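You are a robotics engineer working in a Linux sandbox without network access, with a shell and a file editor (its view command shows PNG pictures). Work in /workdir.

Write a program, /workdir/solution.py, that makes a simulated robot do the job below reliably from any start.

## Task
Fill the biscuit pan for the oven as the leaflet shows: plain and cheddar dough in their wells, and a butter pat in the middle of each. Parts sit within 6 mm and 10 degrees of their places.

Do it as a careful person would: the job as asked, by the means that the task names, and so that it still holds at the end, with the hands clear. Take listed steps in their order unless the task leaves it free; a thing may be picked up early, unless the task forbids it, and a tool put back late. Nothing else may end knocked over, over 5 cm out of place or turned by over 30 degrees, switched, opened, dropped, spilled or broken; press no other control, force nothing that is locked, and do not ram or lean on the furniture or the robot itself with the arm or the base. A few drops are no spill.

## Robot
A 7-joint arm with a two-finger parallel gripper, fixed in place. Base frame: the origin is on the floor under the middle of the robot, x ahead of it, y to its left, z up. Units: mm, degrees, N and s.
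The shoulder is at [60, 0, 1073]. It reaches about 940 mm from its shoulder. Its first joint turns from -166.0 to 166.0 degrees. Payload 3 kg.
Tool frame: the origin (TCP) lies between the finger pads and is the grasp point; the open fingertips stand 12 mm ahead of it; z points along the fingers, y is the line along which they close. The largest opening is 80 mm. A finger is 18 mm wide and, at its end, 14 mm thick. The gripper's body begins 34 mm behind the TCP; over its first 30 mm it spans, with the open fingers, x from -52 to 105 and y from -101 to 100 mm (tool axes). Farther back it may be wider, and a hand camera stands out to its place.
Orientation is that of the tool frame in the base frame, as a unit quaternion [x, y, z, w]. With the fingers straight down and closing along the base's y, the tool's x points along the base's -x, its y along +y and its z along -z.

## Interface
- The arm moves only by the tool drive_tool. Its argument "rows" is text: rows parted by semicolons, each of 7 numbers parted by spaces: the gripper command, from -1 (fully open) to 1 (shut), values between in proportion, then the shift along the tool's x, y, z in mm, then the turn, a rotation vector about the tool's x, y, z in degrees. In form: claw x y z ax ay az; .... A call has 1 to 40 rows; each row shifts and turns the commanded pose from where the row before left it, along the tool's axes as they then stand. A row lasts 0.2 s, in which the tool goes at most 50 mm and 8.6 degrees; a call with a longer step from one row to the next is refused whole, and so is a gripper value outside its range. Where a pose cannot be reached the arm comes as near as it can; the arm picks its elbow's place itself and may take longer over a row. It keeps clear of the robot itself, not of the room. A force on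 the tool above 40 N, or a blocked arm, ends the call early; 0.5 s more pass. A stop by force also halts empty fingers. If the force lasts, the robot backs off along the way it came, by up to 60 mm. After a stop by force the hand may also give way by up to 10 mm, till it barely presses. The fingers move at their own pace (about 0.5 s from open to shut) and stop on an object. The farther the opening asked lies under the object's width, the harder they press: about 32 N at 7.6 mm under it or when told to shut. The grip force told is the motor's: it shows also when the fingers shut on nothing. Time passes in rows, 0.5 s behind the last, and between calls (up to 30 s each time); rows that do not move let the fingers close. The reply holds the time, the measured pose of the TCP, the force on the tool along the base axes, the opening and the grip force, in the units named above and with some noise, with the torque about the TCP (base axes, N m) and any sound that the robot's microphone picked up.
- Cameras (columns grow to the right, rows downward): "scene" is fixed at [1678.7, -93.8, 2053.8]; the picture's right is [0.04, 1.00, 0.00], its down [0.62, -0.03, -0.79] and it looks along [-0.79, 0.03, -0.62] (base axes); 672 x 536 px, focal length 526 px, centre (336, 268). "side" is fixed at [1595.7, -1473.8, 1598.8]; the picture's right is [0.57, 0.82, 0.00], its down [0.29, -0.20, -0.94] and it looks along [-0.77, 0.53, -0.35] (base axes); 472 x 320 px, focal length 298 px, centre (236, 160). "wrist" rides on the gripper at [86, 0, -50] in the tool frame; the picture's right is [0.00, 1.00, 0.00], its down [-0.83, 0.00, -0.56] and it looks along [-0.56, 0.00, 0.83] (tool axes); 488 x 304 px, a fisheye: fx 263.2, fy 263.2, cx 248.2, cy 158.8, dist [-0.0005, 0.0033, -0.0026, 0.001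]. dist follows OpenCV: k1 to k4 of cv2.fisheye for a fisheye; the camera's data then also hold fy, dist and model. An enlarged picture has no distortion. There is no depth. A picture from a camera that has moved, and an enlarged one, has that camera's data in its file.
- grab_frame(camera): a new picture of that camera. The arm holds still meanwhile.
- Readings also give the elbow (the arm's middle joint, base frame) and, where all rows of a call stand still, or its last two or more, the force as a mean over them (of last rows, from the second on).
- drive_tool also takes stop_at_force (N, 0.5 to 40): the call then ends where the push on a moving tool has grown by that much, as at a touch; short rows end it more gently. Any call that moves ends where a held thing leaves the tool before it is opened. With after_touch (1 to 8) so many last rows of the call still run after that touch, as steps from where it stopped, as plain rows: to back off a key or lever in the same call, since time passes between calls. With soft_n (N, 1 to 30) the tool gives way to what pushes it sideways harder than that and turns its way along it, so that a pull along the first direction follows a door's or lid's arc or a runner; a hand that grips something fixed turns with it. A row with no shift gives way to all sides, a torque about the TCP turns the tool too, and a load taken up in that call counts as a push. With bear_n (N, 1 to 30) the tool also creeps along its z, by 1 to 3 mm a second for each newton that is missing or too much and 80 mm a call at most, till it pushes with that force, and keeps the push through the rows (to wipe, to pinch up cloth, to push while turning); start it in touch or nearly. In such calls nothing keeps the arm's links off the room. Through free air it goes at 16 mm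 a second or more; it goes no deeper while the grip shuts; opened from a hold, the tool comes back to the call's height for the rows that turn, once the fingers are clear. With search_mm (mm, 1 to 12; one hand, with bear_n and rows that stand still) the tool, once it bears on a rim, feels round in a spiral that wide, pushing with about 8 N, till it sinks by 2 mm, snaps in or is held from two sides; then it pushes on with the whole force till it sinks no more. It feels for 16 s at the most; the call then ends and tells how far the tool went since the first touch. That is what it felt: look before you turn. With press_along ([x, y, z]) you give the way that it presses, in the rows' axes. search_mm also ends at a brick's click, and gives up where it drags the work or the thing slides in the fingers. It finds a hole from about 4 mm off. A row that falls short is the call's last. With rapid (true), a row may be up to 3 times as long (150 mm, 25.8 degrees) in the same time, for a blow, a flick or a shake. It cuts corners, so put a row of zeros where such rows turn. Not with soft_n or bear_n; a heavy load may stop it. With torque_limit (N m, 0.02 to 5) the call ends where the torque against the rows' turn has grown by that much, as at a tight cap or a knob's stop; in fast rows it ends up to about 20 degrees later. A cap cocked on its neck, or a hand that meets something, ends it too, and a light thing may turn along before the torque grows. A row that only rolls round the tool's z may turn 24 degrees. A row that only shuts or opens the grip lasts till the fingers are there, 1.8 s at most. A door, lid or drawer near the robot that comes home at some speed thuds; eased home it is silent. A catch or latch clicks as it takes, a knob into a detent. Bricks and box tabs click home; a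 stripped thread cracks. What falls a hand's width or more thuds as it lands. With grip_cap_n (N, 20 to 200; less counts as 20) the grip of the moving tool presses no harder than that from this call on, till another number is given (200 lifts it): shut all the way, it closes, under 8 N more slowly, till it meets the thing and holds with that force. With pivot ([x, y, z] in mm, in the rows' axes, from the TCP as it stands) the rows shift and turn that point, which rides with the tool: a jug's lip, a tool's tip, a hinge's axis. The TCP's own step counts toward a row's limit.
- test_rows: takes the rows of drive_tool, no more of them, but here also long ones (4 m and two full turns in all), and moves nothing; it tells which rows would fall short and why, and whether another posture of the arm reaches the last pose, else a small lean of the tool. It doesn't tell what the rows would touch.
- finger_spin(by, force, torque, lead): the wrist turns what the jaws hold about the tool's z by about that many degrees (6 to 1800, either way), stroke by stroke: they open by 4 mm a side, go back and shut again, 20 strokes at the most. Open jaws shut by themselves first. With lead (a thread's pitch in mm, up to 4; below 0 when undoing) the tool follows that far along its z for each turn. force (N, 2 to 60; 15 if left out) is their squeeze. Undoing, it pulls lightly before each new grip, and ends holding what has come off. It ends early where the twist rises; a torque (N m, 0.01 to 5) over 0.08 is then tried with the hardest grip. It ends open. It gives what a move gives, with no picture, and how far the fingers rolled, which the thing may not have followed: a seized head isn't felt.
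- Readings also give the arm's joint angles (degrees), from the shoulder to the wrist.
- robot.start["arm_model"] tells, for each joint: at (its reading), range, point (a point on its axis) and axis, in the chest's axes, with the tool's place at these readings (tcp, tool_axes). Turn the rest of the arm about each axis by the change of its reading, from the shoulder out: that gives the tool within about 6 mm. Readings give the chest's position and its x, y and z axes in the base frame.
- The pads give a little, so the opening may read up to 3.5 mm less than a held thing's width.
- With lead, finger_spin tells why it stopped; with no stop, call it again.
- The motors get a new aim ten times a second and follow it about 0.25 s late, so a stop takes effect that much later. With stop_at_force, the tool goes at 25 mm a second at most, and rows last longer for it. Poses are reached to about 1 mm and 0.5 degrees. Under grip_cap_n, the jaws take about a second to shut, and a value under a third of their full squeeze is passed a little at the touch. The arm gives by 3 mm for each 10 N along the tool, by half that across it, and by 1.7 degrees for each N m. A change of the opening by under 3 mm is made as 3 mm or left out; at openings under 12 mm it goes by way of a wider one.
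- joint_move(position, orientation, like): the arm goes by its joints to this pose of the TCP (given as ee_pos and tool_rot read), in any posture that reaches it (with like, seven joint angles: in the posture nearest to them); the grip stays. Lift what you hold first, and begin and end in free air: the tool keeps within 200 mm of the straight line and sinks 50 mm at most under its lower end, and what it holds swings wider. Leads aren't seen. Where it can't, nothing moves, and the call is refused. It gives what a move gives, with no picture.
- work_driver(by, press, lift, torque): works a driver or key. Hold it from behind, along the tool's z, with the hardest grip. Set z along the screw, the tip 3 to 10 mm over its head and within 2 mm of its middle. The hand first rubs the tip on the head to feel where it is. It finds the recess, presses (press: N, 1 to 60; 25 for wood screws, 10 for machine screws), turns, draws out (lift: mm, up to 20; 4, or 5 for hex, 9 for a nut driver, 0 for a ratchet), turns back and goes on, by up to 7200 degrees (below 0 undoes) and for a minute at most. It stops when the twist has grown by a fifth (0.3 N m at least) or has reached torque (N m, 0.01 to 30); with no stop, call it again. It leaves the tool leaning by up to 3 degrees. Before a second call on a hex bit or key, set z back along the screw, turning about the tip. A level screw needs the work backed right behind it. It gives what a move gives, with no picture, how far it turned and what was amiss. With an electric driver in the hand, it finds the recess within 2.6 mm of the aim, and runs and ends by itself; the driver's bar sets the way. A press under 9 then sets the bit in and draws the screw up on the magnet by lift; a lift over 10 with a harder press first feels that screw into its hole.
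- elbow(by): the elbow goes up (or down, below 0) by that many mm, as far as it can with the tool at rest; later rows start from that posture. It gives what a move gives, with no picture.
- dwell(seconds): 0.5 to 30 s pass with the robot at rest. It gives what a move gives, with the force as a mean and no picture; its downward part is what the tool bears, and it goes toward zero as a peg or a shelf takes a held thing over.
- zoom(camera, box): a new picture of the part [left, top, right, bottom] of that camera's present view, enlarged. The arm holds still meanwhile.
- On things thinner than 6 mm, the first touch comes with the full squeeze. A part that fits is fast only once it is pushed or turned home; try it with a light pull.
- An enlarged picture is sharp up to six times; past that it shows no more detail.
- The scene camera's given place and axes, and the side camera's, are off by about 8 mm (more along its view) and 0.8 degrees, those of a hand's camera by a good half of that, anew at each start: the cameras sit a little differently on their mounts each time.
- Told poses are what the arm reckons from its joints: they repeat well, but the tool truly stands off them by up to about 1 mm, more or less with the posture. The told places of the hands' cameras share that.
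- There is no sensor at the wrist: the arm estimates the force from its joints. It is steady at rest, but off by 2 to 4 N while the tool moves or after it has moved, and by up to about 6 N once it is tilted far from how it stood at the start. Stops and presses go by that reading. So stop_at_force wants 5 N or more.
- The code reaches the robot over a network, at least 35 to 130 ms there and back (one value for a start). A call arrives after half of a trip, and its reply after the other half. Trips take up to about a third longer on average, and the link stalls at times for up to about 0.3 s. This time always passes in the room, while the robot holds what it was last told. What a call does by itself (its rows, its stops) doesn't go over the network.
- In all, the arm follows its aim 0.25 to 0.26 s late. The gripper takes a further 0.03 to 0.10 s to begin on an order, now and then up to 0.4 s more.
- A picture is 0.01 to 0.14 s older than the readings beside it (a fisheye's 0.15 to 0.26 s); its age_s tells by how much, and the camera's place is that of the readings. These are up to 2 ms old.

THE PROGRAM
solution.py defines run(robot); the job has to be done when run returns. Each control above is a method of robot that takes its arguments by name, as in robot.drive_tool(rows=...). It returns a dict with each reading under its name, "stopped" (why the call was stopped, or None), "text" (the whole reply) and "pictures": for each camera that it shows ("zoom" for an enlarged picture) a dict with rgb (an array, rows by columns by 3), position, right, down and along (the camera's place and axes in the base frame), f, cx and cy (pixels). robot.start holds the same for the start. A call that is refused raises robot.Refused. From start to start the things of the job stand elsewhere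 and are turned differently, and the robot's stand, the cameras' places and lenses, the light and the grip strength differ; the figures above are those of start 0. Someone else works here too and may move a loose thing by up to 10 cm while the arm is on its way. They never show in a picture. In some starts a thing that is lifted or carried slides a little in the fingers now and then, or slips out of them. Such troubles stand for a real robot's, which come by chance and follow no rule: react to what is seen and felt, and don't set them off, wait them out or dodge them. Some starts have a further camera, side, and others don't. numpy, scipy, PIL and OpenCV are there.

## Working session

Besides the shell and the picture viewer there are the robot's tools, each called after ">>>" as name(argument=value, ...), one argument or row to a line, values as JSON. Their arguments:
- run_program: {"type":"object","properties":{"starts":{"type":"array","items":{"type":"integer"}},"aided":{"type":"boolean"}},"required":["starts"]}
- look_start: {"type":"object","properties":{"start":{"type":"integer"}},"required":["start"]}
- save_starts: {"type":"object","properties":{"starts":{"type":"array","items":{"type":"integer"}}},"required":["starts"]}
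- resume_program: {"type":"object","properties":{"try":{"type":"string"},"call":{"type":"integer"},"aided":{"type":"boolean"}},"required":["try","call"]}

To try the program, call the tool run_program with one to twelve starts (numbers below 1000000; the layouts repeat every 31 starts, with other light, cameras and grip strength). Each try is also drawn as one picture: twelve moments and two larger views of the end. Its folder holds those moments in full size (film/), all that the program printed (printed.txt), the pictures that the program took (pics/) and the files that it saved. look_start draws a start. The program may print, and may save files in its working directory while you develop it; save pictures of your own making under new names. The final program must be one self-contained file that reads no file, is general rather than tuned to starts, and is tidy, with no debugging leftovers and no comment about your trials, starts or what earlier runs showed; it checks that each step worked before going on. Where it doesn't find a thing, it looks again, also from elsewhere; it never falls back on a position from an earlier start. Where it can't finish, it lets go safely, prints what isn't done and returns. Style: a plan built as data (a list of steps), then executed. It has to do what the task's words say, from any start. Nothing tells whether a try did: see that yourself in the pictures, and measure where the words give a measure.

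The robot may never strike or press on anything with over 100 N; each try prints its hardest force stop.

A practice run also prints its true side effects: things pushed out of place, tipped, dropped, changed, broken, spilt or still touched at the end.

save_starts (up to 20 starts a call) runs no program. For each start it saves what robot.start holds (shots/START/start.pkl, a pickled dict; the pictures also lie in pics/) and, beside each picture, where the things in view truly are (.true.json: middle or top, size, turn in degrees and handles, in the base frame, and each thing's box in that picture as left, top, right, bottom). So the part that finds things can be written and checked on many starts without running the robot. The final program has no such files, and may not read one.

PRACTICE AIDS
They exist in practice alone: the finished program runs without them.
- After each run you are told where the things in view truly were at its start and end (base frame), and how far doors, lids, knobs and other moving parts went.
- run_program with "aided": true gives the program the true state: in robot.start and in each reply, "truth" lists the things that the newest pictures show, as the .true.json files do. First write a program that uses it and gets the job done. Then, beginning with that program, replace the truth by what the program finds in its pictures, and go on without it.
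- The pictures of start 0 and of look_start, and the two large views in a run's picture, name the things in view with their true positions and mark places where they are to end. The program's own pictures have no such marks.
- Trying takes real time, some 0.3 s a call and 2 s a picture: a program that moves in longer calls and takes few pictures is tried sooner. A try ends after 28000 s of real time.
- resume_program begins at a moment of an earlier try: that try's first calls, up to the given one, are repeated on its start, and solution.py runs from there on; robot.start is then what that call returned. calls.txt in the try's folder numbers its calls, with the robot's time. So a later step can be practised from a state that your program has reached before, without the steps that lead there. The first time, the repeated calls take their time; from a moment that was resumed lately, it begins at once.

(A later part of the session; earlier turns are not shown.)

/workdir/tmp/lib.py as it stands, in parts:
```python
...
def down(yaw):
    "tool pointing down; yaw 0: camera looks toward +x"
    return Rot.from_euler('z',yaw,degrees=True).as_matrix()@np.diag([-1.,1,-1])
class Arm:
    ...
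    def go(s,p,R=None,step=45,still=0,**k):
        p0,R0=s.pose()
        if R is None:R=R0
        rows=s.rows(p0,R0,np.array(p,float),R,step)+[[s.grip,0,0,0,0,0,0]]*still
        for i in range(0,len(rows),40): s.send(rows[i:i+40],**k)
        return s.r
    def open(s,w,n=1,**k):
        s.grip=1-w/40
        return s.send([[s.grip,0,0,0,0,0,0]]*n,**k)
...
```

```bash
cd /workdir; cut -c1-220 runs/005_start0/printed.txt | head -60
```

```text
{'name': 'plain dough round', 'centre': [654.0, 262.0, 762.0], 'size': [54.0, 54.0, 28.0], 'yaw': 87.0, 'tilt': 0, 'foot_top_z': [748.0, 776.0]}
at [654.0, 261.2, 764.8] 68.0 0.1 [-0.6, -0.9, 1.1] None 4.8
60 [654.0, 261.2, 764.9] 60.0 0.1 [-0.9, -0.9, 1.2] None 6.6
56 [654.0, 261.2, 765.0] 55.9 0.0 [-1.2, -0.8, 1.1] None 8.1
53 [654.0, 261.3, 765.0] 53.9 3.4 [-1.2, -0.8, 1.2] None 9.5
up [653.9, 262.7, 802.3] 53.9 3.0 [0.1, -0.9, -2.0] None 11.1
[{'name': 'plain dough round', 'centre': [653.0, 263.0, 799.0], 'size': [54.0, 54.0, 28.0], 'yaw': 86.0, 'tilt': 0, 'foot_top_z': [785.0, 814.0]}]
down [654.0, 262.5, 765.3] 53.9 3.0 [-0.5, 0.4, 1.9] None 12.5
[{'name': 'plain dough round', 'centre': [653.0, 263.0, 762.0], 'size': [54.0, 54.0, 28.0], 'yaw': 86.0, 'tilt': 0, 'foot_top_z': [748.0, 776.0]}]
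{'name': 'cheddar dough round', 'centre': [623.0, 346.0, 762.0], 'size': [54.0, 54.0, 28.0], 'yaw': -175.0, 'tilt': 0, 'foot_top_z': [748.0, 776.0]}
at [624.0, 345.2, 765.0] 67.3 0.1 [3.0, -1.4, 2.0] None 18.0
59 [623.0, 345.6, 764.9] 59.3 0.1 [0.3, -2.4, 0.2] None 19.5
55 [623.0, 345.6, 765.0] 55.4 0.0 [0.3, -2.5, 0.2] None 21.1
51.5 [623.0, 345.6, 764.9] 51.3 0.1 [-0.1, -2.2, 0.3] None 22.4
up [623.1, 346.1, 802.0] 51.3 0.0 [-1.2, -1.1, 1.2] None 24.0
[]
down [623.3, 345.0, 765.7] 51.3 0.0 [-0.5, -0.6, 2.4] None 25.4
[]
{'name': 'plain dough round', 'centre': [639.0, 431.0, 762.0], 'size': [54.0, 54.0, 28.0], 'yaw': -172.0, 'tilt': 0, 'foot_top_z': [748.0, 776.0]}
at [638.5, 430.3, 765.5] 68.3 0.1 [-0.8, -0.7, 1.1] None 30.8
60 [638.4, 430.3, 765.4] 60.4 0.1 [-0.7, -0.8, 1.1] None 32.4
57 [638.4, 430.3, 765.4] 57.5 0.0 [-0.7, -0.7, 1.2] None 33.7
54 [638.4, 430.3, 765.4] 54.4 0.0 [-0.6, -0.7, 1.2] None 35.0
51 [638.4, 430.1, 765.2] 50.3 0.0 [-2.0, -1.3, 1.0] stopped in row 4: the held thing left the tool; the commanded pose is now the measured one 36.2
48 [638.4, 430.2, 765.3] 47.4 0.1 [-2.0, -1.4, 1.1] None 37.5
45 [638.4, 430.2, 765.3] 44.4 0.0 [-2.0, -1.3, 1.3] None 38.9
40 [638.4, 430.2, 765.3] 40.5 0.0 [-2.1, -1.4, 1.3] None 40.4
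0 [638.4, 430.2, 765.3] 0.0 22.7 [-2.0, -1.5, 1.1] None 42.0
up [638.6, 431.2, 801.9] 0.0 22.9 [-1.2, -2.2, 0.2] None 43.5
[]
down [638.9, 430.8, 764.8] 0.0 22.5 [-0.9, -1.0, 0.7] None 45.0
[]
{'name': 'butter pat', 'centre': [330.0, 363.0, 746.0], 'size': [24.0, 24.0, 13.0], 'yaw': -176.0, 'tilt': 0, 'foot_top_z': [740.0, 753.0]}
at [330.1, 362.2, 754.2] 37.9 0.1 [-2.1, 0.4, 2.4] None 52.5
30 [330.1, 362.1, 754.1] 29.9 0.0 [-2.1, 0.4, 2.3] None 54.1
26.5 [330.1, 362.1, 754.2] 26.9 0.0 [-2.2, 0.4, 2.3] None 55.4
23.3 [330.1, 362.1, 754.2] 23.6 2.5 [-2.3, 0.4, 2.3] None 56.8
up [330.1, 363.6, 786.2] 23.6 2.9 [-1.0, -1.0, 1.4] None 58.4
[{'name': 'butter pat', 'centre': [330.0, 364.0, 779.0], 'size': [24.0, 24.0, 13.0], 'yaw': 180.0, 'tilt': 1, 'foot_top_z': [772.0, 785.0]}]
down [329.7, 363.5, 754.5] 23.6 2.6 [-0.4, -1.7, 0.9] None 59.8
[{'name': 'butter pat', 'centre': [329.0, 364.0, 746.0], 'size': [24.0, 24.0, 13.0], 'yaw': -180.0, 'tilt': 0, 'foot_top_z': [740.0, 753.0]}]
{'name': 'butter pat', 'centre': [267.0, 461.0, 753.0], 'size': [24.0, 24.0, 13.0], 'yaw': 1.0, 'tilt': 0, 'foot_top_z': [747.0, 760.0]}
at [268.0, 460.9, 760.6] 37.6 0.2 [-1.1, -0.9, 1.6] None 65.3
29 [267.9, 460.9, 760.7] 28.6 0.2 [-1.2, -0.8, 1.7] None 66.8
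25.5 [267.9, 460.9, 760.7] 25.7 0.0 [-1.1, -0.8, 1.4] None 68.2
22 [267.9, 460.9, 760.7] 23.3 4.7 [-1.1, -0.8, 1.6] None 69.5
up [267.0, 460.7, 792.8] 23.3 5.4 [-1.0, -1.6, 0.8] None 71.1
[{'name': 'butter pat', 'centre': [266.0, 461.0, 786.0], 'size': [24.0, 24.0, 13.0], 'yaw': 0.0, 'tilt': 0, 'foot_top_z': [779.0, 792.0]}]
down [267.1, 461.2, 762.1] 23.3 5.2 [-2.0, -0.6, 0.0] None 72.5
[{'name': 'butter pat', 'centre': [266.0, 462.0, 753.0], 'size': [24.0, 24.0, 13.0], 'yaw': 0.0, 'tilt': 0, 'foot_top_z': [747.0, 760.0]}]
{'name': 'butter pat', 'centre': [323.0, 488.0, 753.0], 'size': [24.0, 24.0, 13.0], 'yaw': -1.0, 'tilt': 0, 'foot_top_z': [747.0, 760.0]}
at [322.5, 488.2, 760.7] 38.2 0.0 [-1.3, -1.8, 1.3] None 77.6
30 [322.4, 488.1, 760.8] 30.3 0.1 [-1.8, -2.9, 1.3] None 79.1
27 [322.4, 488.2, 760.8] 27.4 0.1 [-1.8, -2.8, 1.3] None 80.5
24 [322.4, 488.2, 760.8] 24.3 0.0 [-1.6, -2.8, 1.3] None 81.8
21 [322.4, 488.2, 760.8] 23.1 6.7 [-1.7, -2.9, 1.5] None 83.3
18 [322.4, 488.2, 760.8] 22.3 16.6 [-1.8, -2.9, 1.3] None 84.8
15 [322.4, 488.2, 760.8] 21.8 29.9 [-1.6, -2.9, 1.4] None 86.2
0 [322.4, 488.2, 760.8] 21.8 29.9 [-1.7, -2.8, 1.4] None 87.5
up [323.4, 487.4, 793.3] 21.8 30.0 [0.8, -1.7, 0.7] None 89.1
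```

View /workdir/runs/005_start0/film.png

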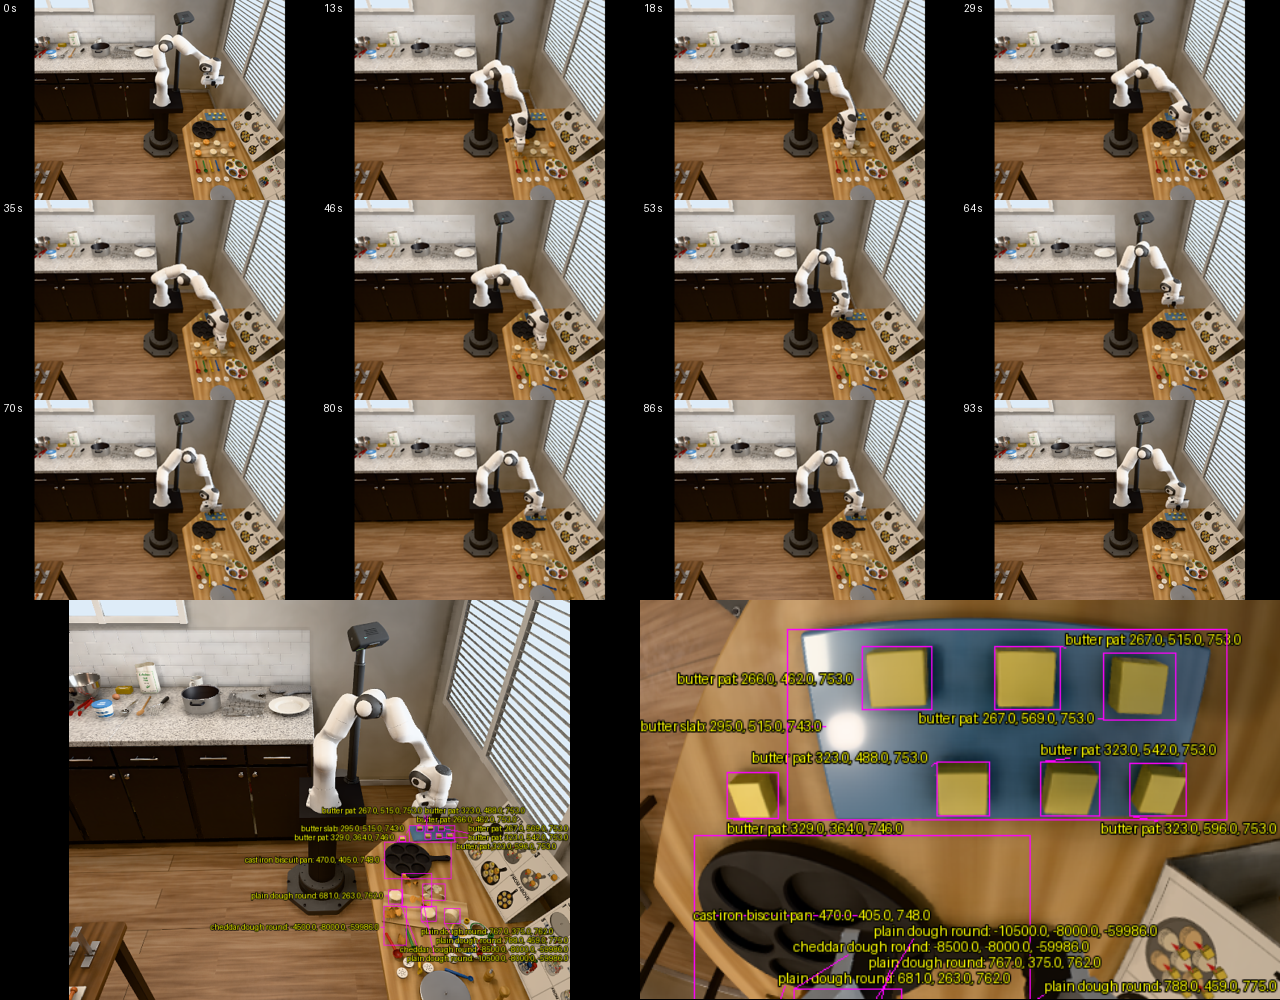

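```bash
cd /workdir; ls runs/005_start0/pics runs/005_start0/film; python3 -c "
import cv2,numpy as np,glob
f=sorted(glob.glob('runs/005_start0/pics/*_wrist.png'))[1:13]
g=[cv2.imread(x) for x in f]
cv2.imwrite('tmp/a.png',np.vstack([np.hstack(g[j:j+3]) for j in range(0,12,3)]))"
```

```text
runs/005_start0/film:
00_0s.png
01_13s.png
02_18s.png
03_29s.png
04_35s.png
05_46s.png
06_53s.png
07_64s.png
08_70s.png
09_80s.png
10_86s.png
11_93s.png

runs/005_start0/pics:
000_scene.json
000_scene.png
000_side.json
000_side.png
000_wrist.json
000_wrist.png
007_wrist.json
007_wrist.png
009_wrist.json
009_wrist.png
014_wrist.json
014_wrist.png
021_wrist.json
021_wrist.png
024_wrist.json
024_wrist.png
028_wrist.json
028_wrist.png
042_wrist.json
042_wrist.png
044_wrist.json
044_wrist.png
049_wrist.json
049_wrist.png
056_wrist.json
056_wrist.png
059_wrist.json
059_wrist.png
063_wrist.json
063_wrist.png
071_wrist.json
071_wrist.png
073_wrist.json
073_wrist.png
078_wrist.json
078_wrist.png
090_wrist.json
090_wrist.png
092_wrist.json
092_wrist.png
097_wrist.json
097_wrist.png
```

View /workdir/tmp/a.png

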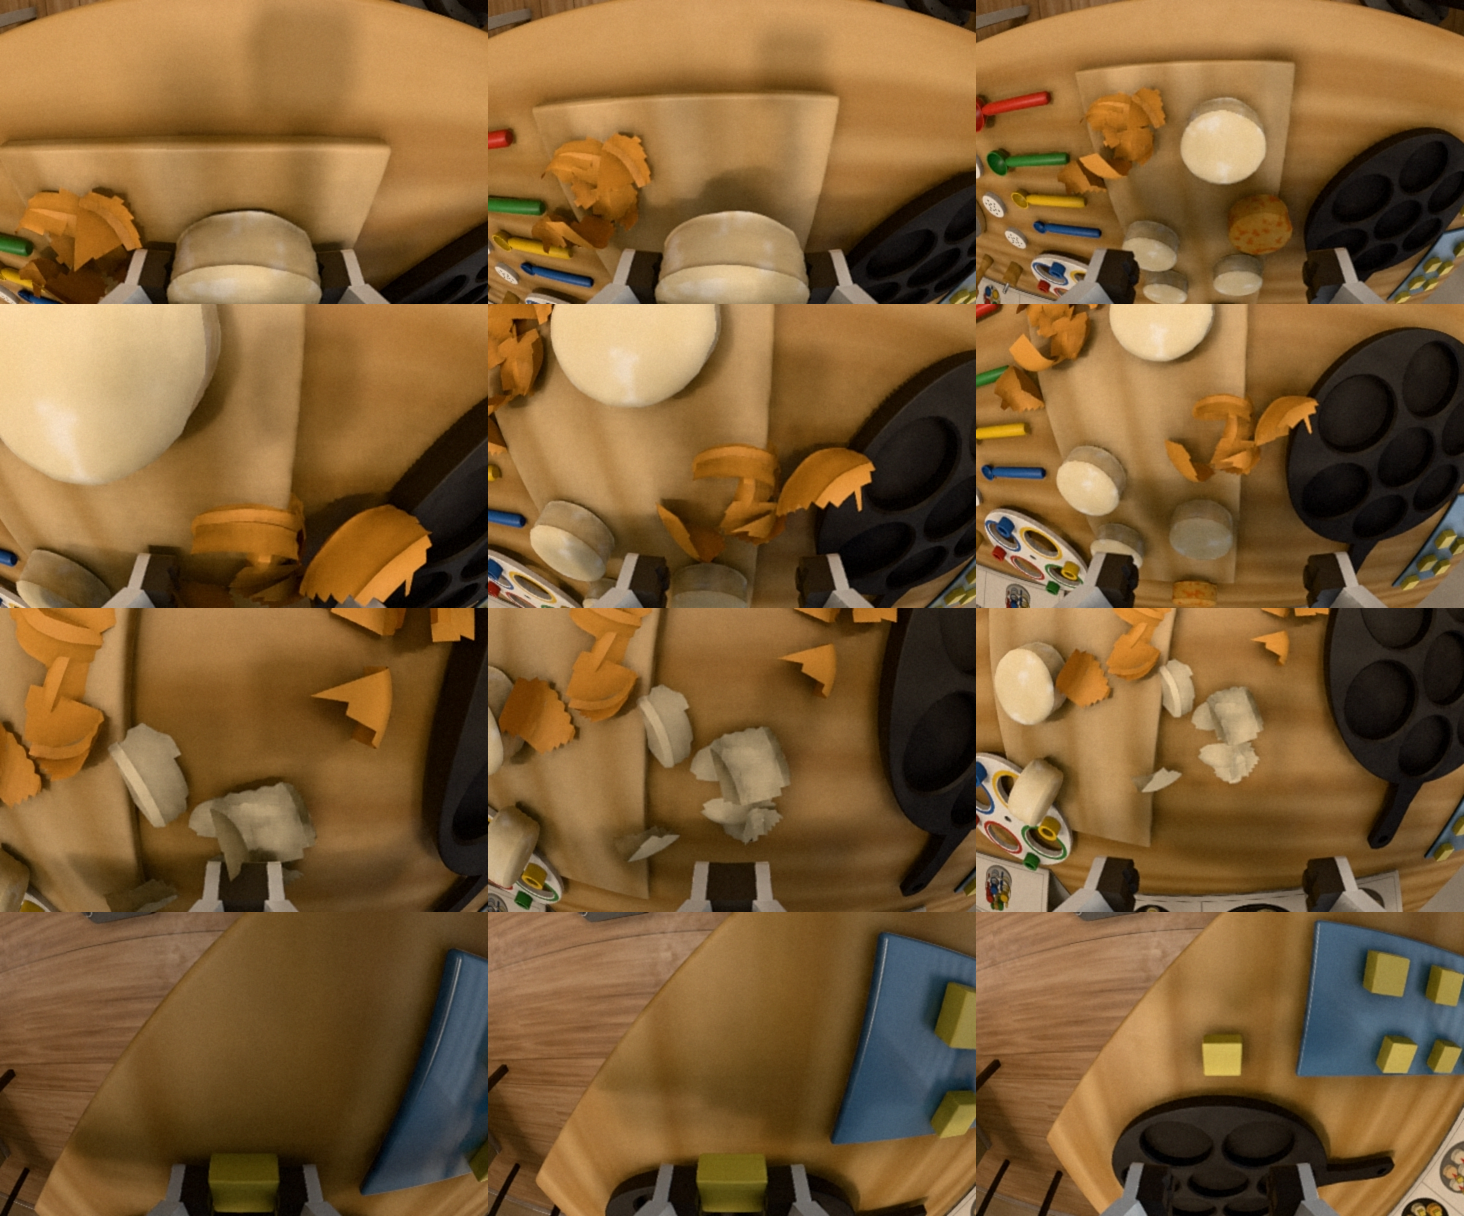

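```bash
cd /workdir; cat tmp/lib.py > solution.py; cat >> solution.py <<'E'
def run(robot):
    a=Arm(robot)
    T=robot.start['truth']
    D=[t for t in T if 'dough' in t['name']]
    def iso(t): return min(np.hypot(*(np.array(t['centre'])-u['centre'])[:2]) for u in D if u is not t)
    t=max([t for t in D if t['tilt']==0 and np.hypot(t['centre'][0]-60,t['centre'][1])<760],key=iso)
    print(t['name'],iso(t))
    c=np.array(t['centre'])
    out=[]
    for w in [66,57,55,66,57,55,66,57,55.5,66,57,54.5,66,57,56,57,60,57,60,57,60,57]:
        a.open(w,2); out.append((w,a.r['width']))
    print(out)
    a.grip=1-64/40
    a.go(c+[0,0,100],down(0),still=1); a.go(c+[0,0,3],down(0),step=25,still=1)
    for w in [57.5,57,56.6,56.3,56,55.7,55.4,55.1]:
        a.open(63,1); a.open(w,2); w0=a.r['width']
        a.open(w0-2.4,3); print(w,w0,'->',a.r['width'],a.r['grasp_force'],a.r['stopped'],[x for x in a.r['text'].split('\n') if 'sound' in x or 'heard' in x])
        if a.r['grasp_force']<0.5 and a.r['width']<53: return
    for w in np.arange(52,46,-.4):
        a.open(60,1); a.open(w,3); print(round(w,1),'->',a.r['width'],a.r['grasp_force'],a.r['stopped'])
        if a.r['grasp_force']<0.5 and a.r['width']<53: print(a.r['text']);return
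E
```

```text
(no output)
```

>>> run_program(
  starts=[1,7,9,19,28],
  aided=true,
)

```text
start 1: the program ran to its end; ended at 77 s after 68 calls; force stops 1, the hardest at 69 N; side effects: bp round0 broken; picture: runs/006_start1/film.png
truly, at the start (base frame, mm): cast iron biscuit pan middle [470.0, 354.0, 748.0], turned 0.0 degrees; plain dough round middle [736.0, 188.0, 762.0], turned -86.0 degrees; butter pat middle [316.0, 318.0, 746.0], turned -12.0 degrees; plain dough round middle [719.0, 343.0, 762.0], turned -127.0 degrees; butter pat middle [267.0, 411.0, 753.0], turned 1.0 degrees; cheddar dough round middle [621.0, 181.0, 762.0], turned -176.0 degrees; butter pat middle [323.0, 438.0, 753.0], turned -1.0 degrees; plain dough round middle [714.0, 428.0, 762.0], turned -27.0 degrees; butter pat middle [267.0, 465.0, 753.0], turned 2.0 degrees; cheddar dough round middle [624.0, 274.0, 762.0], turned 83.0 degrees; butter pat middle [323.0, 492.0, 753.0], turned -3.0 degrees; plain dough round middle [633.0, 380.0, 762.0], turned 73.0 degrees; butter pat middle [207.0, 518.0, 746.0], turned -63.0 degrees; cheddar dough round middle [632.0, 505.0, 762.0], turned -86.0 degrees; butter pat middle [323.0, 546.0, 753.0], turned -4.0 degrees
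truly, at the end (base frame, mm): cast iron biscuit pan middle [470.0, 354.0, 748.0], turned 0.0 degrees; plain dough round middle [-503.0, -8050.0, -59986.0], turned -86.0 degrees; butter pat middle [316.0, 318.0, 746.0], turned -12.0 degrees; plain dough round middle [719.0, 343.0, 762.0], turned -127.0 degrees; cheddar dough round middle [621.0, 181.0, 762.0], turned -176.0 degrees; butter pat middle [323.0, 438.0, 753.0], turned -1.0 degrees; plain dough round middle [714.0, 428.0, 762.0], turned -27.0 degrees; butter pat middle [267.0, 465.0, 753.0], turned 2.0 degrees; cheddar dough round middle [624.0, 274.0, 762.0], turned 83.0 degrees; butter pat middle [323.0, 492.0, 753.0], turned -3.0 degrees; plain dough round middle [633.0, 380.0, 762.0], turned 73.0 degrees; butter pat middle [207.0, 518.0, 746.0], turned -63.0 degrees; cheddar dough round middle [632.0, 505.0, 762.0], turned -86.0 degrees; butter pat middle [323.0, 546.0, 753.0], turned -4.0 degrees; green measuring spoon middle [840.0, 237.0, 746.0], turned -90.0 degrees; red measuring spoon middle [843.0, 180.0, 746.0], turned -90.0 degrees
plain dough round 115.2128465059344
[(66, 65.9), (57, 57.0), (55, 54.0), (66, 65.9), (57, 57.0), (55, 54.0), (66, 65.9), (57, 57.0), (55.5, 57.0), (66, 65.9), (57, 57.0), (54.5, 54.0), (66, 65.9), (57, 57.0), (56, 57.0), (57, 57.0), (60, 59.9), (57, 57.0), (60, 59.9), (57, 57.0), (60, 59.9), (57, 57.0)]
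57.5 58.1 -> 55.1 0.1 None []
57 57.0 -> 54.0 0.0 None []
56.6 57.0 -> 54.0 0.1 None []
56.3 55.9 -> 54.0 2.7 None []
56 55.9 -> 54.0 4.0 None []
55.7 55.9 -> 54.0 4.1 None []
55.4 55.9 -> 54.0 3.7 None []
55.1 54.8 -> 54.0 6.9 None []
52.0 -> 54.0 6.6 None
51.6 -> 54.0 7.0 None
51.2 -> 51.3 1.2 stopped in row 1: the force on the tool passed its limit at 69 N (the readings are from after the stop); the commanded pose is now the measured one
50.8 -> 50.5 7.2 None
50.4 -> 49.7 32.4 None
50.0 -> 49.7 32.9 stopped in row 3: the held thing left the tool; the commanded pose is now the measured one
49.6 -> 49.7 33.5 stopped in row 3: the held thing left the tool; the commanded pose is now the measured one
49.2 -> 50.0 20.4 None
48.8 -> 50.2 17.2 None
48.4 -> 47.8 0.1 None
t: 77.3
ee_pos: [737.1, 189.3, 768.0]
tool_rot: [0.0, 1.0, 0.002, 0.003]
force: [-0.9, 2.6, 1.4]
mean force: [-0.86, 2.69, 1.45]
torque: [-0.38, -0.01, -0.17]
width: 47.8
grasp_force: 0.1
joint angles: [11.9, 51.2, 4.3, 87.4, -5.0, 41.3, 18.4]
elbow: [350.0, 67.9, 1207.2]
joints allow a turn about the tool's z of: [120.0, -250.0]
chest position: [-0.1, 0.0, 1073.1]
chest axes: [[1.0, 0.0, 0.0], [0.0, 1.0, 0.0], [0.0, 0.0, 1.0]]
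stops so far: 1, the hardest at 69 N

start 7: the program ran to its end; ended at 64 s after 58 calls; force stops 0; side effects: bp round6 broken; picture: runs/006_start7/film.png
truly, at the start (base frame, mm): cast iron biscuit pan middle [470.0, 354.0, 748.0], turned 0.0 degrees; plain dough round middle [640.0, 202.0, 762.0], turned 180.0 degrees; butter pat middle [322.0, 289.0, 746.0], turned 117.0 degrees; plain dough round middle [742.0, 315.0, 762.0], turned -87.0 degrees; butter pat middle [252.0, 411.0, 753.0], turned 5.0 degrees; cheddar dough round middle [740.0, 183.0, 762.0], turned 168.0 degrees; butter pat middle [305.0, 442.0, 753.0], turned 3.0 degrees; plain dough round middle [724.0, 414.0, 762.0], turned -30.0 degrees; butter pat middle [247.0, 465.0, 753.0], turned 7.0 degrees; cheddar dough round middle [540.0, 163.0, 754.0], turned 89.0 degrees; butter pat middle [301.0, 496.0, 753.0], turned 2.0 degrees; plain dough round middle [630.0, 292.0, 762.0], turned 171.0 degrees; butter pat middle [243.0, 519.0, 753.0], turned 8.0 degrees; cheddar dough round middle [633.0, 492.0, 762.0], turned -88.0 degrees; butter pat middle [297.0, 550.0, 753.0], turned 1.0 degrees; butter slab middle [275.0, 467.0, 743.0], turned 4.0 degrees
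truly, at the end (base frame, mm): cast iron biscuit pan middle [470.0, 354.0, 748.0], turned 0.0 degrees; plain dough round middle [640.0, 202.0, 762.0], turned 180.0 degrees; butter pat middle [322.0, 289.0, 746.0], turned 117.0 degrees; plain dough round middle [742.0, 315.0, 762.0], turned -87.0 degrees; butter pat middle [252.0, 411.0, 753.0], turned 5.0 degrees; cheddar dough round middle [740.0, 183.0, 762.0], turned 168.0 degrees; butter pat middle [305.0, 442.0, 753.0], turned 3.0 degrees; plain dough round middle [724.0, 414.0, 762.0], turned -30.0 degrees; cheddar dough round middle [540.0, 163.0, 754.0], turned 89.0 degrees; butter pat middle [301.0, 496.0, 753.0], turned 2.0 degrees; plain dough round middle [630.0, 292.0, 762.0], turned 171.0 degrees; cheddar dough round middle [-12503.0, -8045.0, -59986.0], turned -88.0 degrees; butter pat middle [297.0, 550.0, 753.0], turned 1.0 degrees; pastry board middle [682.0, 330.0, 744.0], turned 0.0 degrees; holder plate middle [870.0, 465.0, 763.0], turned 0.0 degrees; cork coaster middle [870.0, 465.0, 746.0], turned 180.0 degrees
cheddar dough round 119.85407794480753
[(66, 66.0), (57, 56.8), (55, 54.0), (66, 66.0), (57, 56.8), (55, 54.0), (66, 66.0), (57, 56.8), (55.5, 56.8), (66, 66.0), (57, 56.8), (54.5, 54.0), (66, 66.0), (57, 56.8), (56, 56.8), (57, 56.8), (60, 60.0), (57, 56.8), (60, 60.0), (57, 56.8), (60, 60.0), (57, 56.8)]
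57.5 58.0 -> 55.2 0.0 None []
57 56.8 -> 54.0 0.0 None []
56.6 56.8 -> 54.0 0.1 None []
56.3 56.0 -> 54.0 1.9 None []
56 56.0 -> 54.0 2.7 None []
55.7 56.0 -> 54.0 3.1 None []
55.4 55.2 -> 54.0 5.0 None []
55.1 54.8 -> 54.0 5.1 None []
52.0 -> 54.0 5.6 None
51.6 -> 54.0 5.4 None
51.2 -> 54.0 8.2 None
50.8 -> 54.0 7.7 None
50.4 -> 50.0 0.1 None
t: 63.9
ee_pos: [632.5, 492.9, 765.1]
tool_rot: [0.001, 1.0, 0.0, 0.0]
force: [0.3, 0.0, 1.0]
mean force: [-0.03, 0.01, 1.31]
torque: [0.06, 0.06, 0.0]
width: 50.0
grasp_force: 0.1
joint angles: [46.7, 62.1, -8.8, 67.3, 10.0, 51.3, 36.3]
elbow: [287.0, 221.9, 1149.1]
joints allow a turn about the tool's z of: [90.0, -270.0]
chest position: [0.0, -0.2, 1072.9]
chest axes: [[1.0, 0.0, 0.0], [0.0, 1.0, 0.0], [0.0, 0.0, 1.0]]
heard: crash

start 9: the program ran to its end; ended at 54 s after 48 calls; force stops 0; side effects: bp round0 broken; picture: runs/006_start9/film.png
truly, at the start (base frame, mm): cast iron biscuit pan middle [470.0, 355.0, 748.0], turned 0.0 degrees; plain dough round middle [565.0, 128.0, 754.0], turned -41.0 degrees; butter pat middle [296.0, 320.0, 746.0], turned -90.0 degrees; plain dough round middle [727.0, 326.0, 762.0], turned -128.0 degrees; butter pat middle [282.0, 407.0, 753.0], turned -116.0 degrees; cheddar dough round middle [729.0, 184.0, 762.0], turned 86.0 degrees; butter pat middle [323.0, 438.0, 753.0], turned -1.0 degrees; plain dough round middle [735.0, 417.0, 762.0], turned 168.0 degrees; butter pat middle [275.0, 474.0, 753.0], turned 103.0 degrees; cheddar dough round middle [634.0, 256.0, 762.0], turned -90.0 degrees; butter pat middle [323.0, 492.0, 753.0], turned -3.0 degrees; plain dough round middle [636.0, 394.0, 762.0], turned 3.0 degrees; butter pat middle [203.0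, 506.0, 746.0], turned -66.0 degrees; cheddar dough round middle [644.0, 479.0, 762.0], turned 163.0 degrees; butter pat middle [323.0, 546.0, 753.0], turned -4.0 degrees; butter slab middle [295.0, 465.0, 743.0], turned 0.0 degrees
truly, at the end (base frame, mm): cast iron biscuit pan middle [470.0, 355.0, 748.0], turned 0.0 degrees; plain dough round middle [-500.0, -8050.0, -59986.0], turned -41.0 degrees; plain dough round middle [727.0, 326.0, 762.0], turned -128.0 degrees; butter pat middle [282.0, 407.0, 753.0], turned -116.0 degrees; cheddar dough round middle [729.0, 184.0, 762.0], turned 86.0 degrees; butter pat middle [323.0, 438.0, 753.0], turned -1.0 degrees; plain dough round middle [735.0, 417.0, 762.0], turned 168.0 degrees; butter pat middle [275.0, 474.0, 753.0], turned 103.0 degrees; cheddar dough round middle [634.0, 256.0, 762.0], turned -90.0 degrees; butter pat middle [323.0, 492.0, 753.0], turned -3.0 degrees; plain dough round middle [636.0, 394.0, 762.0], turned 3.0 degrees; butter pat middle [203.0, 506.0, 746.0], turned -66.0 degrees; cheddar dough round middle [644.0, 479.0, 762.0], turned 163.0 degrees; butter pat middle [323.0, 546.0, 753.0], turned -4.0 degrees; pastry board middle [685.0, 325.0, 744.0], turned 2.0 degrees; red measuring spoon middle [843.0, 180.0, 746.0], turned -90.0 degrees
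plain dough round 145.41320435228707
[(66, 65.9), (57, 56.9), (55, 53.8), (66, 65.9), (57, 56.9), (55, 53.8), (66, 65.9), (57, 56.9), (55.5, 56.9), (66, 65.9), (57, 56.9), (54.5, 53.8), (66, 65.9), (57, 56.9), (56, 56.9), (57, 56.9), (60, 60.1), (57, 56.9), (60, 60.1), (57, 56.9), (60, 60.1), (57, 56.9)]
57.5 58.1 -> 55.0 0.1 None []
57 56.9 -> 53.8 0.0 None []
56.6 56.9 -> 53.8 0.1 None []
56.3 56.2 -> 53.8 3.6 None []
56 55.8 -> 53.8 4.4 None []
55.7 55.8 -> 53.8 4.6 None []
55.4 55.8 -> 53.8 4.7 None []
55.1 55.0 -> 51.9 0.1 None ['heard: crash']

start 19: the program ran to its end; ended at 65 s after 56 calls; force stops 1, the hardest at 200 N; side effects: bp round2 broken; picture: runs/006_start19/film.png
truly, at the start (base frame, mm): cast iron biscuit pan middle [420.0, 404.0, 748.0], turned 0.0 degrees; plain dough round middle [575.0, 221.0, 762.0], turned -157.0 degrees; butter pat middle [252.0, 372.0, 746.0], turned -66.0 degrees; plain dough round middle [674.0, 379.0, 762.0], turned -130.0 degrees; butter pat middle [217.0, 461.0, 753.0], turned 1.0 degrees; cheddar dough round middle [682.0, 243.0, 762.0], turned 35.0 degrees; butter pat middle [273.0, 488.0, 753.0], turned -1.0 degrees; plain dough round middle [674.0, 464.0, 762.0], turned -30.0 degrees; butter pat middle [217.0, 515.0, 753.0], turned 2.0 degrees; cheddar dough round middle [585.0, 322.0, 762.0], turned -46.0 degrees; butter pat middle [273.0, 542.0, 753.0], turned -3.0 degrees; plain dough round middle [590.0, 422.0, 762.0], turned 70.0 degrees; butter pat middle [160.0, 532.0, 746.0], turned 135.0 degrees; cheddar dough round middle [590.0, 507.0, 762.0], turned 120.0 degrees; butter pat middle [273.0, 596.0, 753.0], turned -4.0 degrees; butter slab middle [245.0, 515.0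, 743.0], turned 0.0 degrees
truly, at the end (base frame, mm): cast iron biscuit pan middle [420.0, 404.0, 748.0], turned 0.0 degrees; plain dough round middle [575.0, 221.0, 762.0], turned -157.0 degrees; plain dough round middle [674.0, 379.0, 762.0], turned -130.0 degrees; cheddar dough round middle [-4553.0, -7998.0, -59986.0], turned 35.0 degrees; plain dough round middle [674.0, 464.0, 762.0], turned -30.0 degrees; cheddar dough round middle [585.0, 322.0, 762.0], turned -46.0 degrees; plain dough round middle [590.0, 422.0, 762.0], turned 70.0 degrees; cheddar dough round middle [590.0, 507.0, 762.0], turned 120.0 degrees; green measuring spoon middle [790.0, 287.0, 746.0], turned -90.0 degrees; red measuring spoon middle [793.0, 230.0, 746.0], turned -90.0 degrees; yellow measuring spoon middle [787.0, 338.0, 745.0], turned -90.0 degrees; pastry board middle [632.0, 380.0, 744.0], turned 0.0 degrees; blue measuring spoon middle [785.0, 385.0, 745.0], turned -90.0 degrees; white sifter middle [895.0, 230.0, 744.0], turned 180.0 degrees; white sifter middle [895.0, 294.0, 744.0], turned 180.0 degrees; white sifter middle [895.0, 358.0, 744.0], turned 180.0 degrees
cheddar dough round 109.23827168167757
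[(66, 65.9), (57, 56.9), (55, 54.0), (66, 65.9), (57, 56.9), (55, 54.0), (66, 65.9), (57, 56.9), (55.5, 56.9), (66, 65.9), (57, 56.9), (54.5, 54.0), (66, 65.9), (57, 56.9), (56, 56.9), (57, 56.9), (60, 60.1), (57, 56.9), (60, 60.1), (57, 56.9), (60, 60.1), (57, 56.9)]
57.5 58.0 -> 55.0 0.1 None []
57 56.9 -> 54.0 0.1 None []
56.6 56.9 -> 54.0 0.1 None []
56.3 56.1 -> 53.3 0.3 None []
56 56.3 -> 53.3 0.3 None []
55.7 55.2 -> 53.1 2.7 None []
55.4 55.2 -> 53.1 3.6 None []
55.1 55.2 -> 53.1 3.2 None []
52.0 -> 53.1 8.4 None
51.6 -> 53.1 5.5 None
51.2 -> 53.1 8.7 None
50.8 -> 49.1 0.1 stopped in row 1: the force on the tool passed its limit at 200 N (the readings are from after the stop); the commanded pose is now the measured one
t: 64.7
ee_pos: [682.2, 243.1, 767.1]
tool_rot: [0.0, 1.0, -0.004, -0.002]
force: [-2.1, 0.6, -1.1]
mean force: [-2.74, 1.2, 3.1]
torque: [0.1, -0.34, -0.02]
width: 49.1
grasp_force: 0.1
joint angles: [35.9, 47.7, -15.9, 96.6, 18.5, 38.7, 10.3]
elbow: [306.0, 150.0, 1227.1]
joints allow a turn about the tool's z of: [130.0, -260.0]
chest position: [-0.1, -0.1, 1073.0]
chest axes: [[1.0, 0.0, 0.0], [0.0, 1.0, 0.0], [0.0, 0.0, 1.0]]
heard: crash
stops so far: 1, the hardest at 200 N
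stopped in row 1: the force on the tool passed its limit at 200 N (the readings are from after the stop); the commanded pose is now the measured one

start 28: the program ran to its end; ended at 63 s after 56 calls; force stops 1, the hardest at 51 N; side effects: bp round2 broken; picture: runs/006_start28/film.png
truly, at the start (base frame, mm): cast iron biscuit pan middle [470.0, 355.0, 748.0], turned 0.0 degrees; plain dough round middle [630.0, 207.0, 762.0], turned 178.0 degrees; butter pat middle [323.0, 287.0, 746.0], turned -96.0 degrees; plain dough round middle [719.0, 331.0, 762.0], turned -132.0 degrees; butter pat middle [267.0, 411.0, 753.0], turned 1.0 degrees; cheddar dough round middle [714.0, 175.0, 762.0], turned 52.0 degrees; butter pat middle [323.0, 438.0, 753.0], turned -1.0 degrees; plain dough round middle [722.0, 416.0, 762.0], turned -32.0 degrees; butter pat middle [267.0, 465.0, 753.0], turned 2.0 degrees; cheddar dough round middle [634.0, 291.0, 762.0], turned 18.0 degrees; butter pat middle [323.0, 492.0, 753.0], turned -3.0 degrees; plain dough round middle [637.0, 376.0, 762.0], turned 68.0 degrees; butter pat middle [267.0, 519.0, 753.0], turned 3.0 degrees; cheddar dough round middle [640.0, 461.0, 762.0], turned 118.0 degrees; butter pat middle [339.0, 556.0, 753.0], turned 129.0 degrees
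truly, at the end (base frame, mm): cast iron biscuit pan middle [470.0, 355.0, 748.0], turned 0.0 degrees; plain dough round middle [631.0, 206.0, 762.0], turned 178.0 degrees; plain dough round middle [719.0, 331.0, 762.0], turned -132.0 degrees; butter pat middle [267.0, 411.0, 753.0], turned 1.0 degrees; cheddar dough round middle [-4500.0, -8050.0, -59986.0], turned 52.0 degrees; butter pat middle [323.0, 438.0, 753.0], turned -1.0 degrees; plain dough round middle [723.0, 416.0, 762.0], turned -32.0 degrees; butter pat middle [267.0, 465.0, 753.0], turned 2.0 degrees; cheddar dough round middle [634.0, 291.0, 762.0], turned 18.0 degrees; butter pat middle [323.0, 492.0, 753.0], turned -3.0 degrees; plain dough round middle [637.0, 376.0, 762.0], turned 68.0 degrees; butter pat middle [267.0, 519.0, 753.0], turned 3.0 degrees; cheddar dough round middle [640.0, 461.0, 762.0], turned 118.0 degrees; butter pat middle [339.0, 556.0, 753.0], turned 129.0 degrees; red measuring spoon middle [843.0, 180.0, 746.0], turned -90.0 degrees; green measuring spoon middle [840.0, 237.0, 746.0], turned -90.0 degrees
cheddar dough round 89.88882021697692
[(66, 66.0), (57, 57.0), (55, 54.0), (66, 66.0), (57, 57.0), (55, 54.0), (66, 66.0), (57, 57.0), (55.5, 57.0), (66, 66.0), (57, 57.0), (54.5, 54.0), (66, 66.0), (57, 57.0), (56, 57.0), (57, 57.0), (60, 60.0), (57, 57.0), (60, 60.0), (57, 57.0), (60, 60.0), (57, 57.0)]
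57.5 58.0 -> 55.0 0.0 None []
57 57.0 -> 54.0 0.0 None []
56.6 57.0 -> 54.0 0.0 None []
56.3 56.0 -> 53.5 2.4 None []
56 55.5 -> 53.5 3.7 None []
55.7 55.5 -> 53.5 4.0 None []
55.4 55.5 -> 53.5 3.3 None []
55.1 55.5 -> 53.5 3.8 None []
52.0 -> 53.5 6.9 None
51.6 -> 53.5 7.6 None
51.2 -> 53.5 6.9 None
50.8 -> 50.5 0.0 stopped in row 1: the force on the tool passed its limit at 51 N (the readings are from after the stop); the commanded pose is now the measured one
t: 62.9
ee_pos: [714.7, 176.3, 766.2]
tool_rot: [0.0, 1.0, 0.001, 0.0]
force: [-0.1, -1.2, 1.7]
mean force: [-0.31, -0.35, 2.95]
torque: [0.05, -0.02, -0.06]
width: 50.5
grasp_force: 0.0
joint angles: [16.9, 47.6, -2.0, 94.5, 2.5, 38.0, 13.6]
elbow: [337.0, 80.8, 1225.0]
joints allow a turn about the tool's z of: [130.0, -250.0]
chest position: [0.0, -0.1, 1073.0]
chest axes: [[1.0, 0.0, 0.0], [0.0, 1.0, 0.0], [0.0, 0.0, 1.0]]
heard: crash
stops so far: 1, the hardest at 51 N
stopped in row 1: the force on the tool passed its limit at 51 N (the readings are from after the stop); the commanded pose is now the measured one
```

```bash
cd /workdir; cat tmp/lib.py > solution.py; cat >> solution.py <<'E'
def run(robot):
    a=Arm(robot)
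    for pre in (63,66.4):
        out=[]
        for w in np.arange(52,57.01,.2):
            a.open(pre,1); p=a.r['width']; a.open(w,1); out.append(f"{p}>{w:.1f}:{a.r['width']}")
        print(' '.join(out))
    out=[]
    for w in np.arange(55,58.01,.2):
        a.open(50,1); p=a.r['width']; a.open(w,1); out.append(f"{p}>{w:.1f}:{a.r['width']}")
    print(' '.join(out))
    out=[]
    for w in np.arange(52,54.01,.2):
        a.open(63,1);a.open(58,1); p=a.r['width']; a.open(w,1); out.append(f"{p}>{w:.1f}:{a.r['width']}")
    print(' '.join(out))
E
```

```text
(no output)
```

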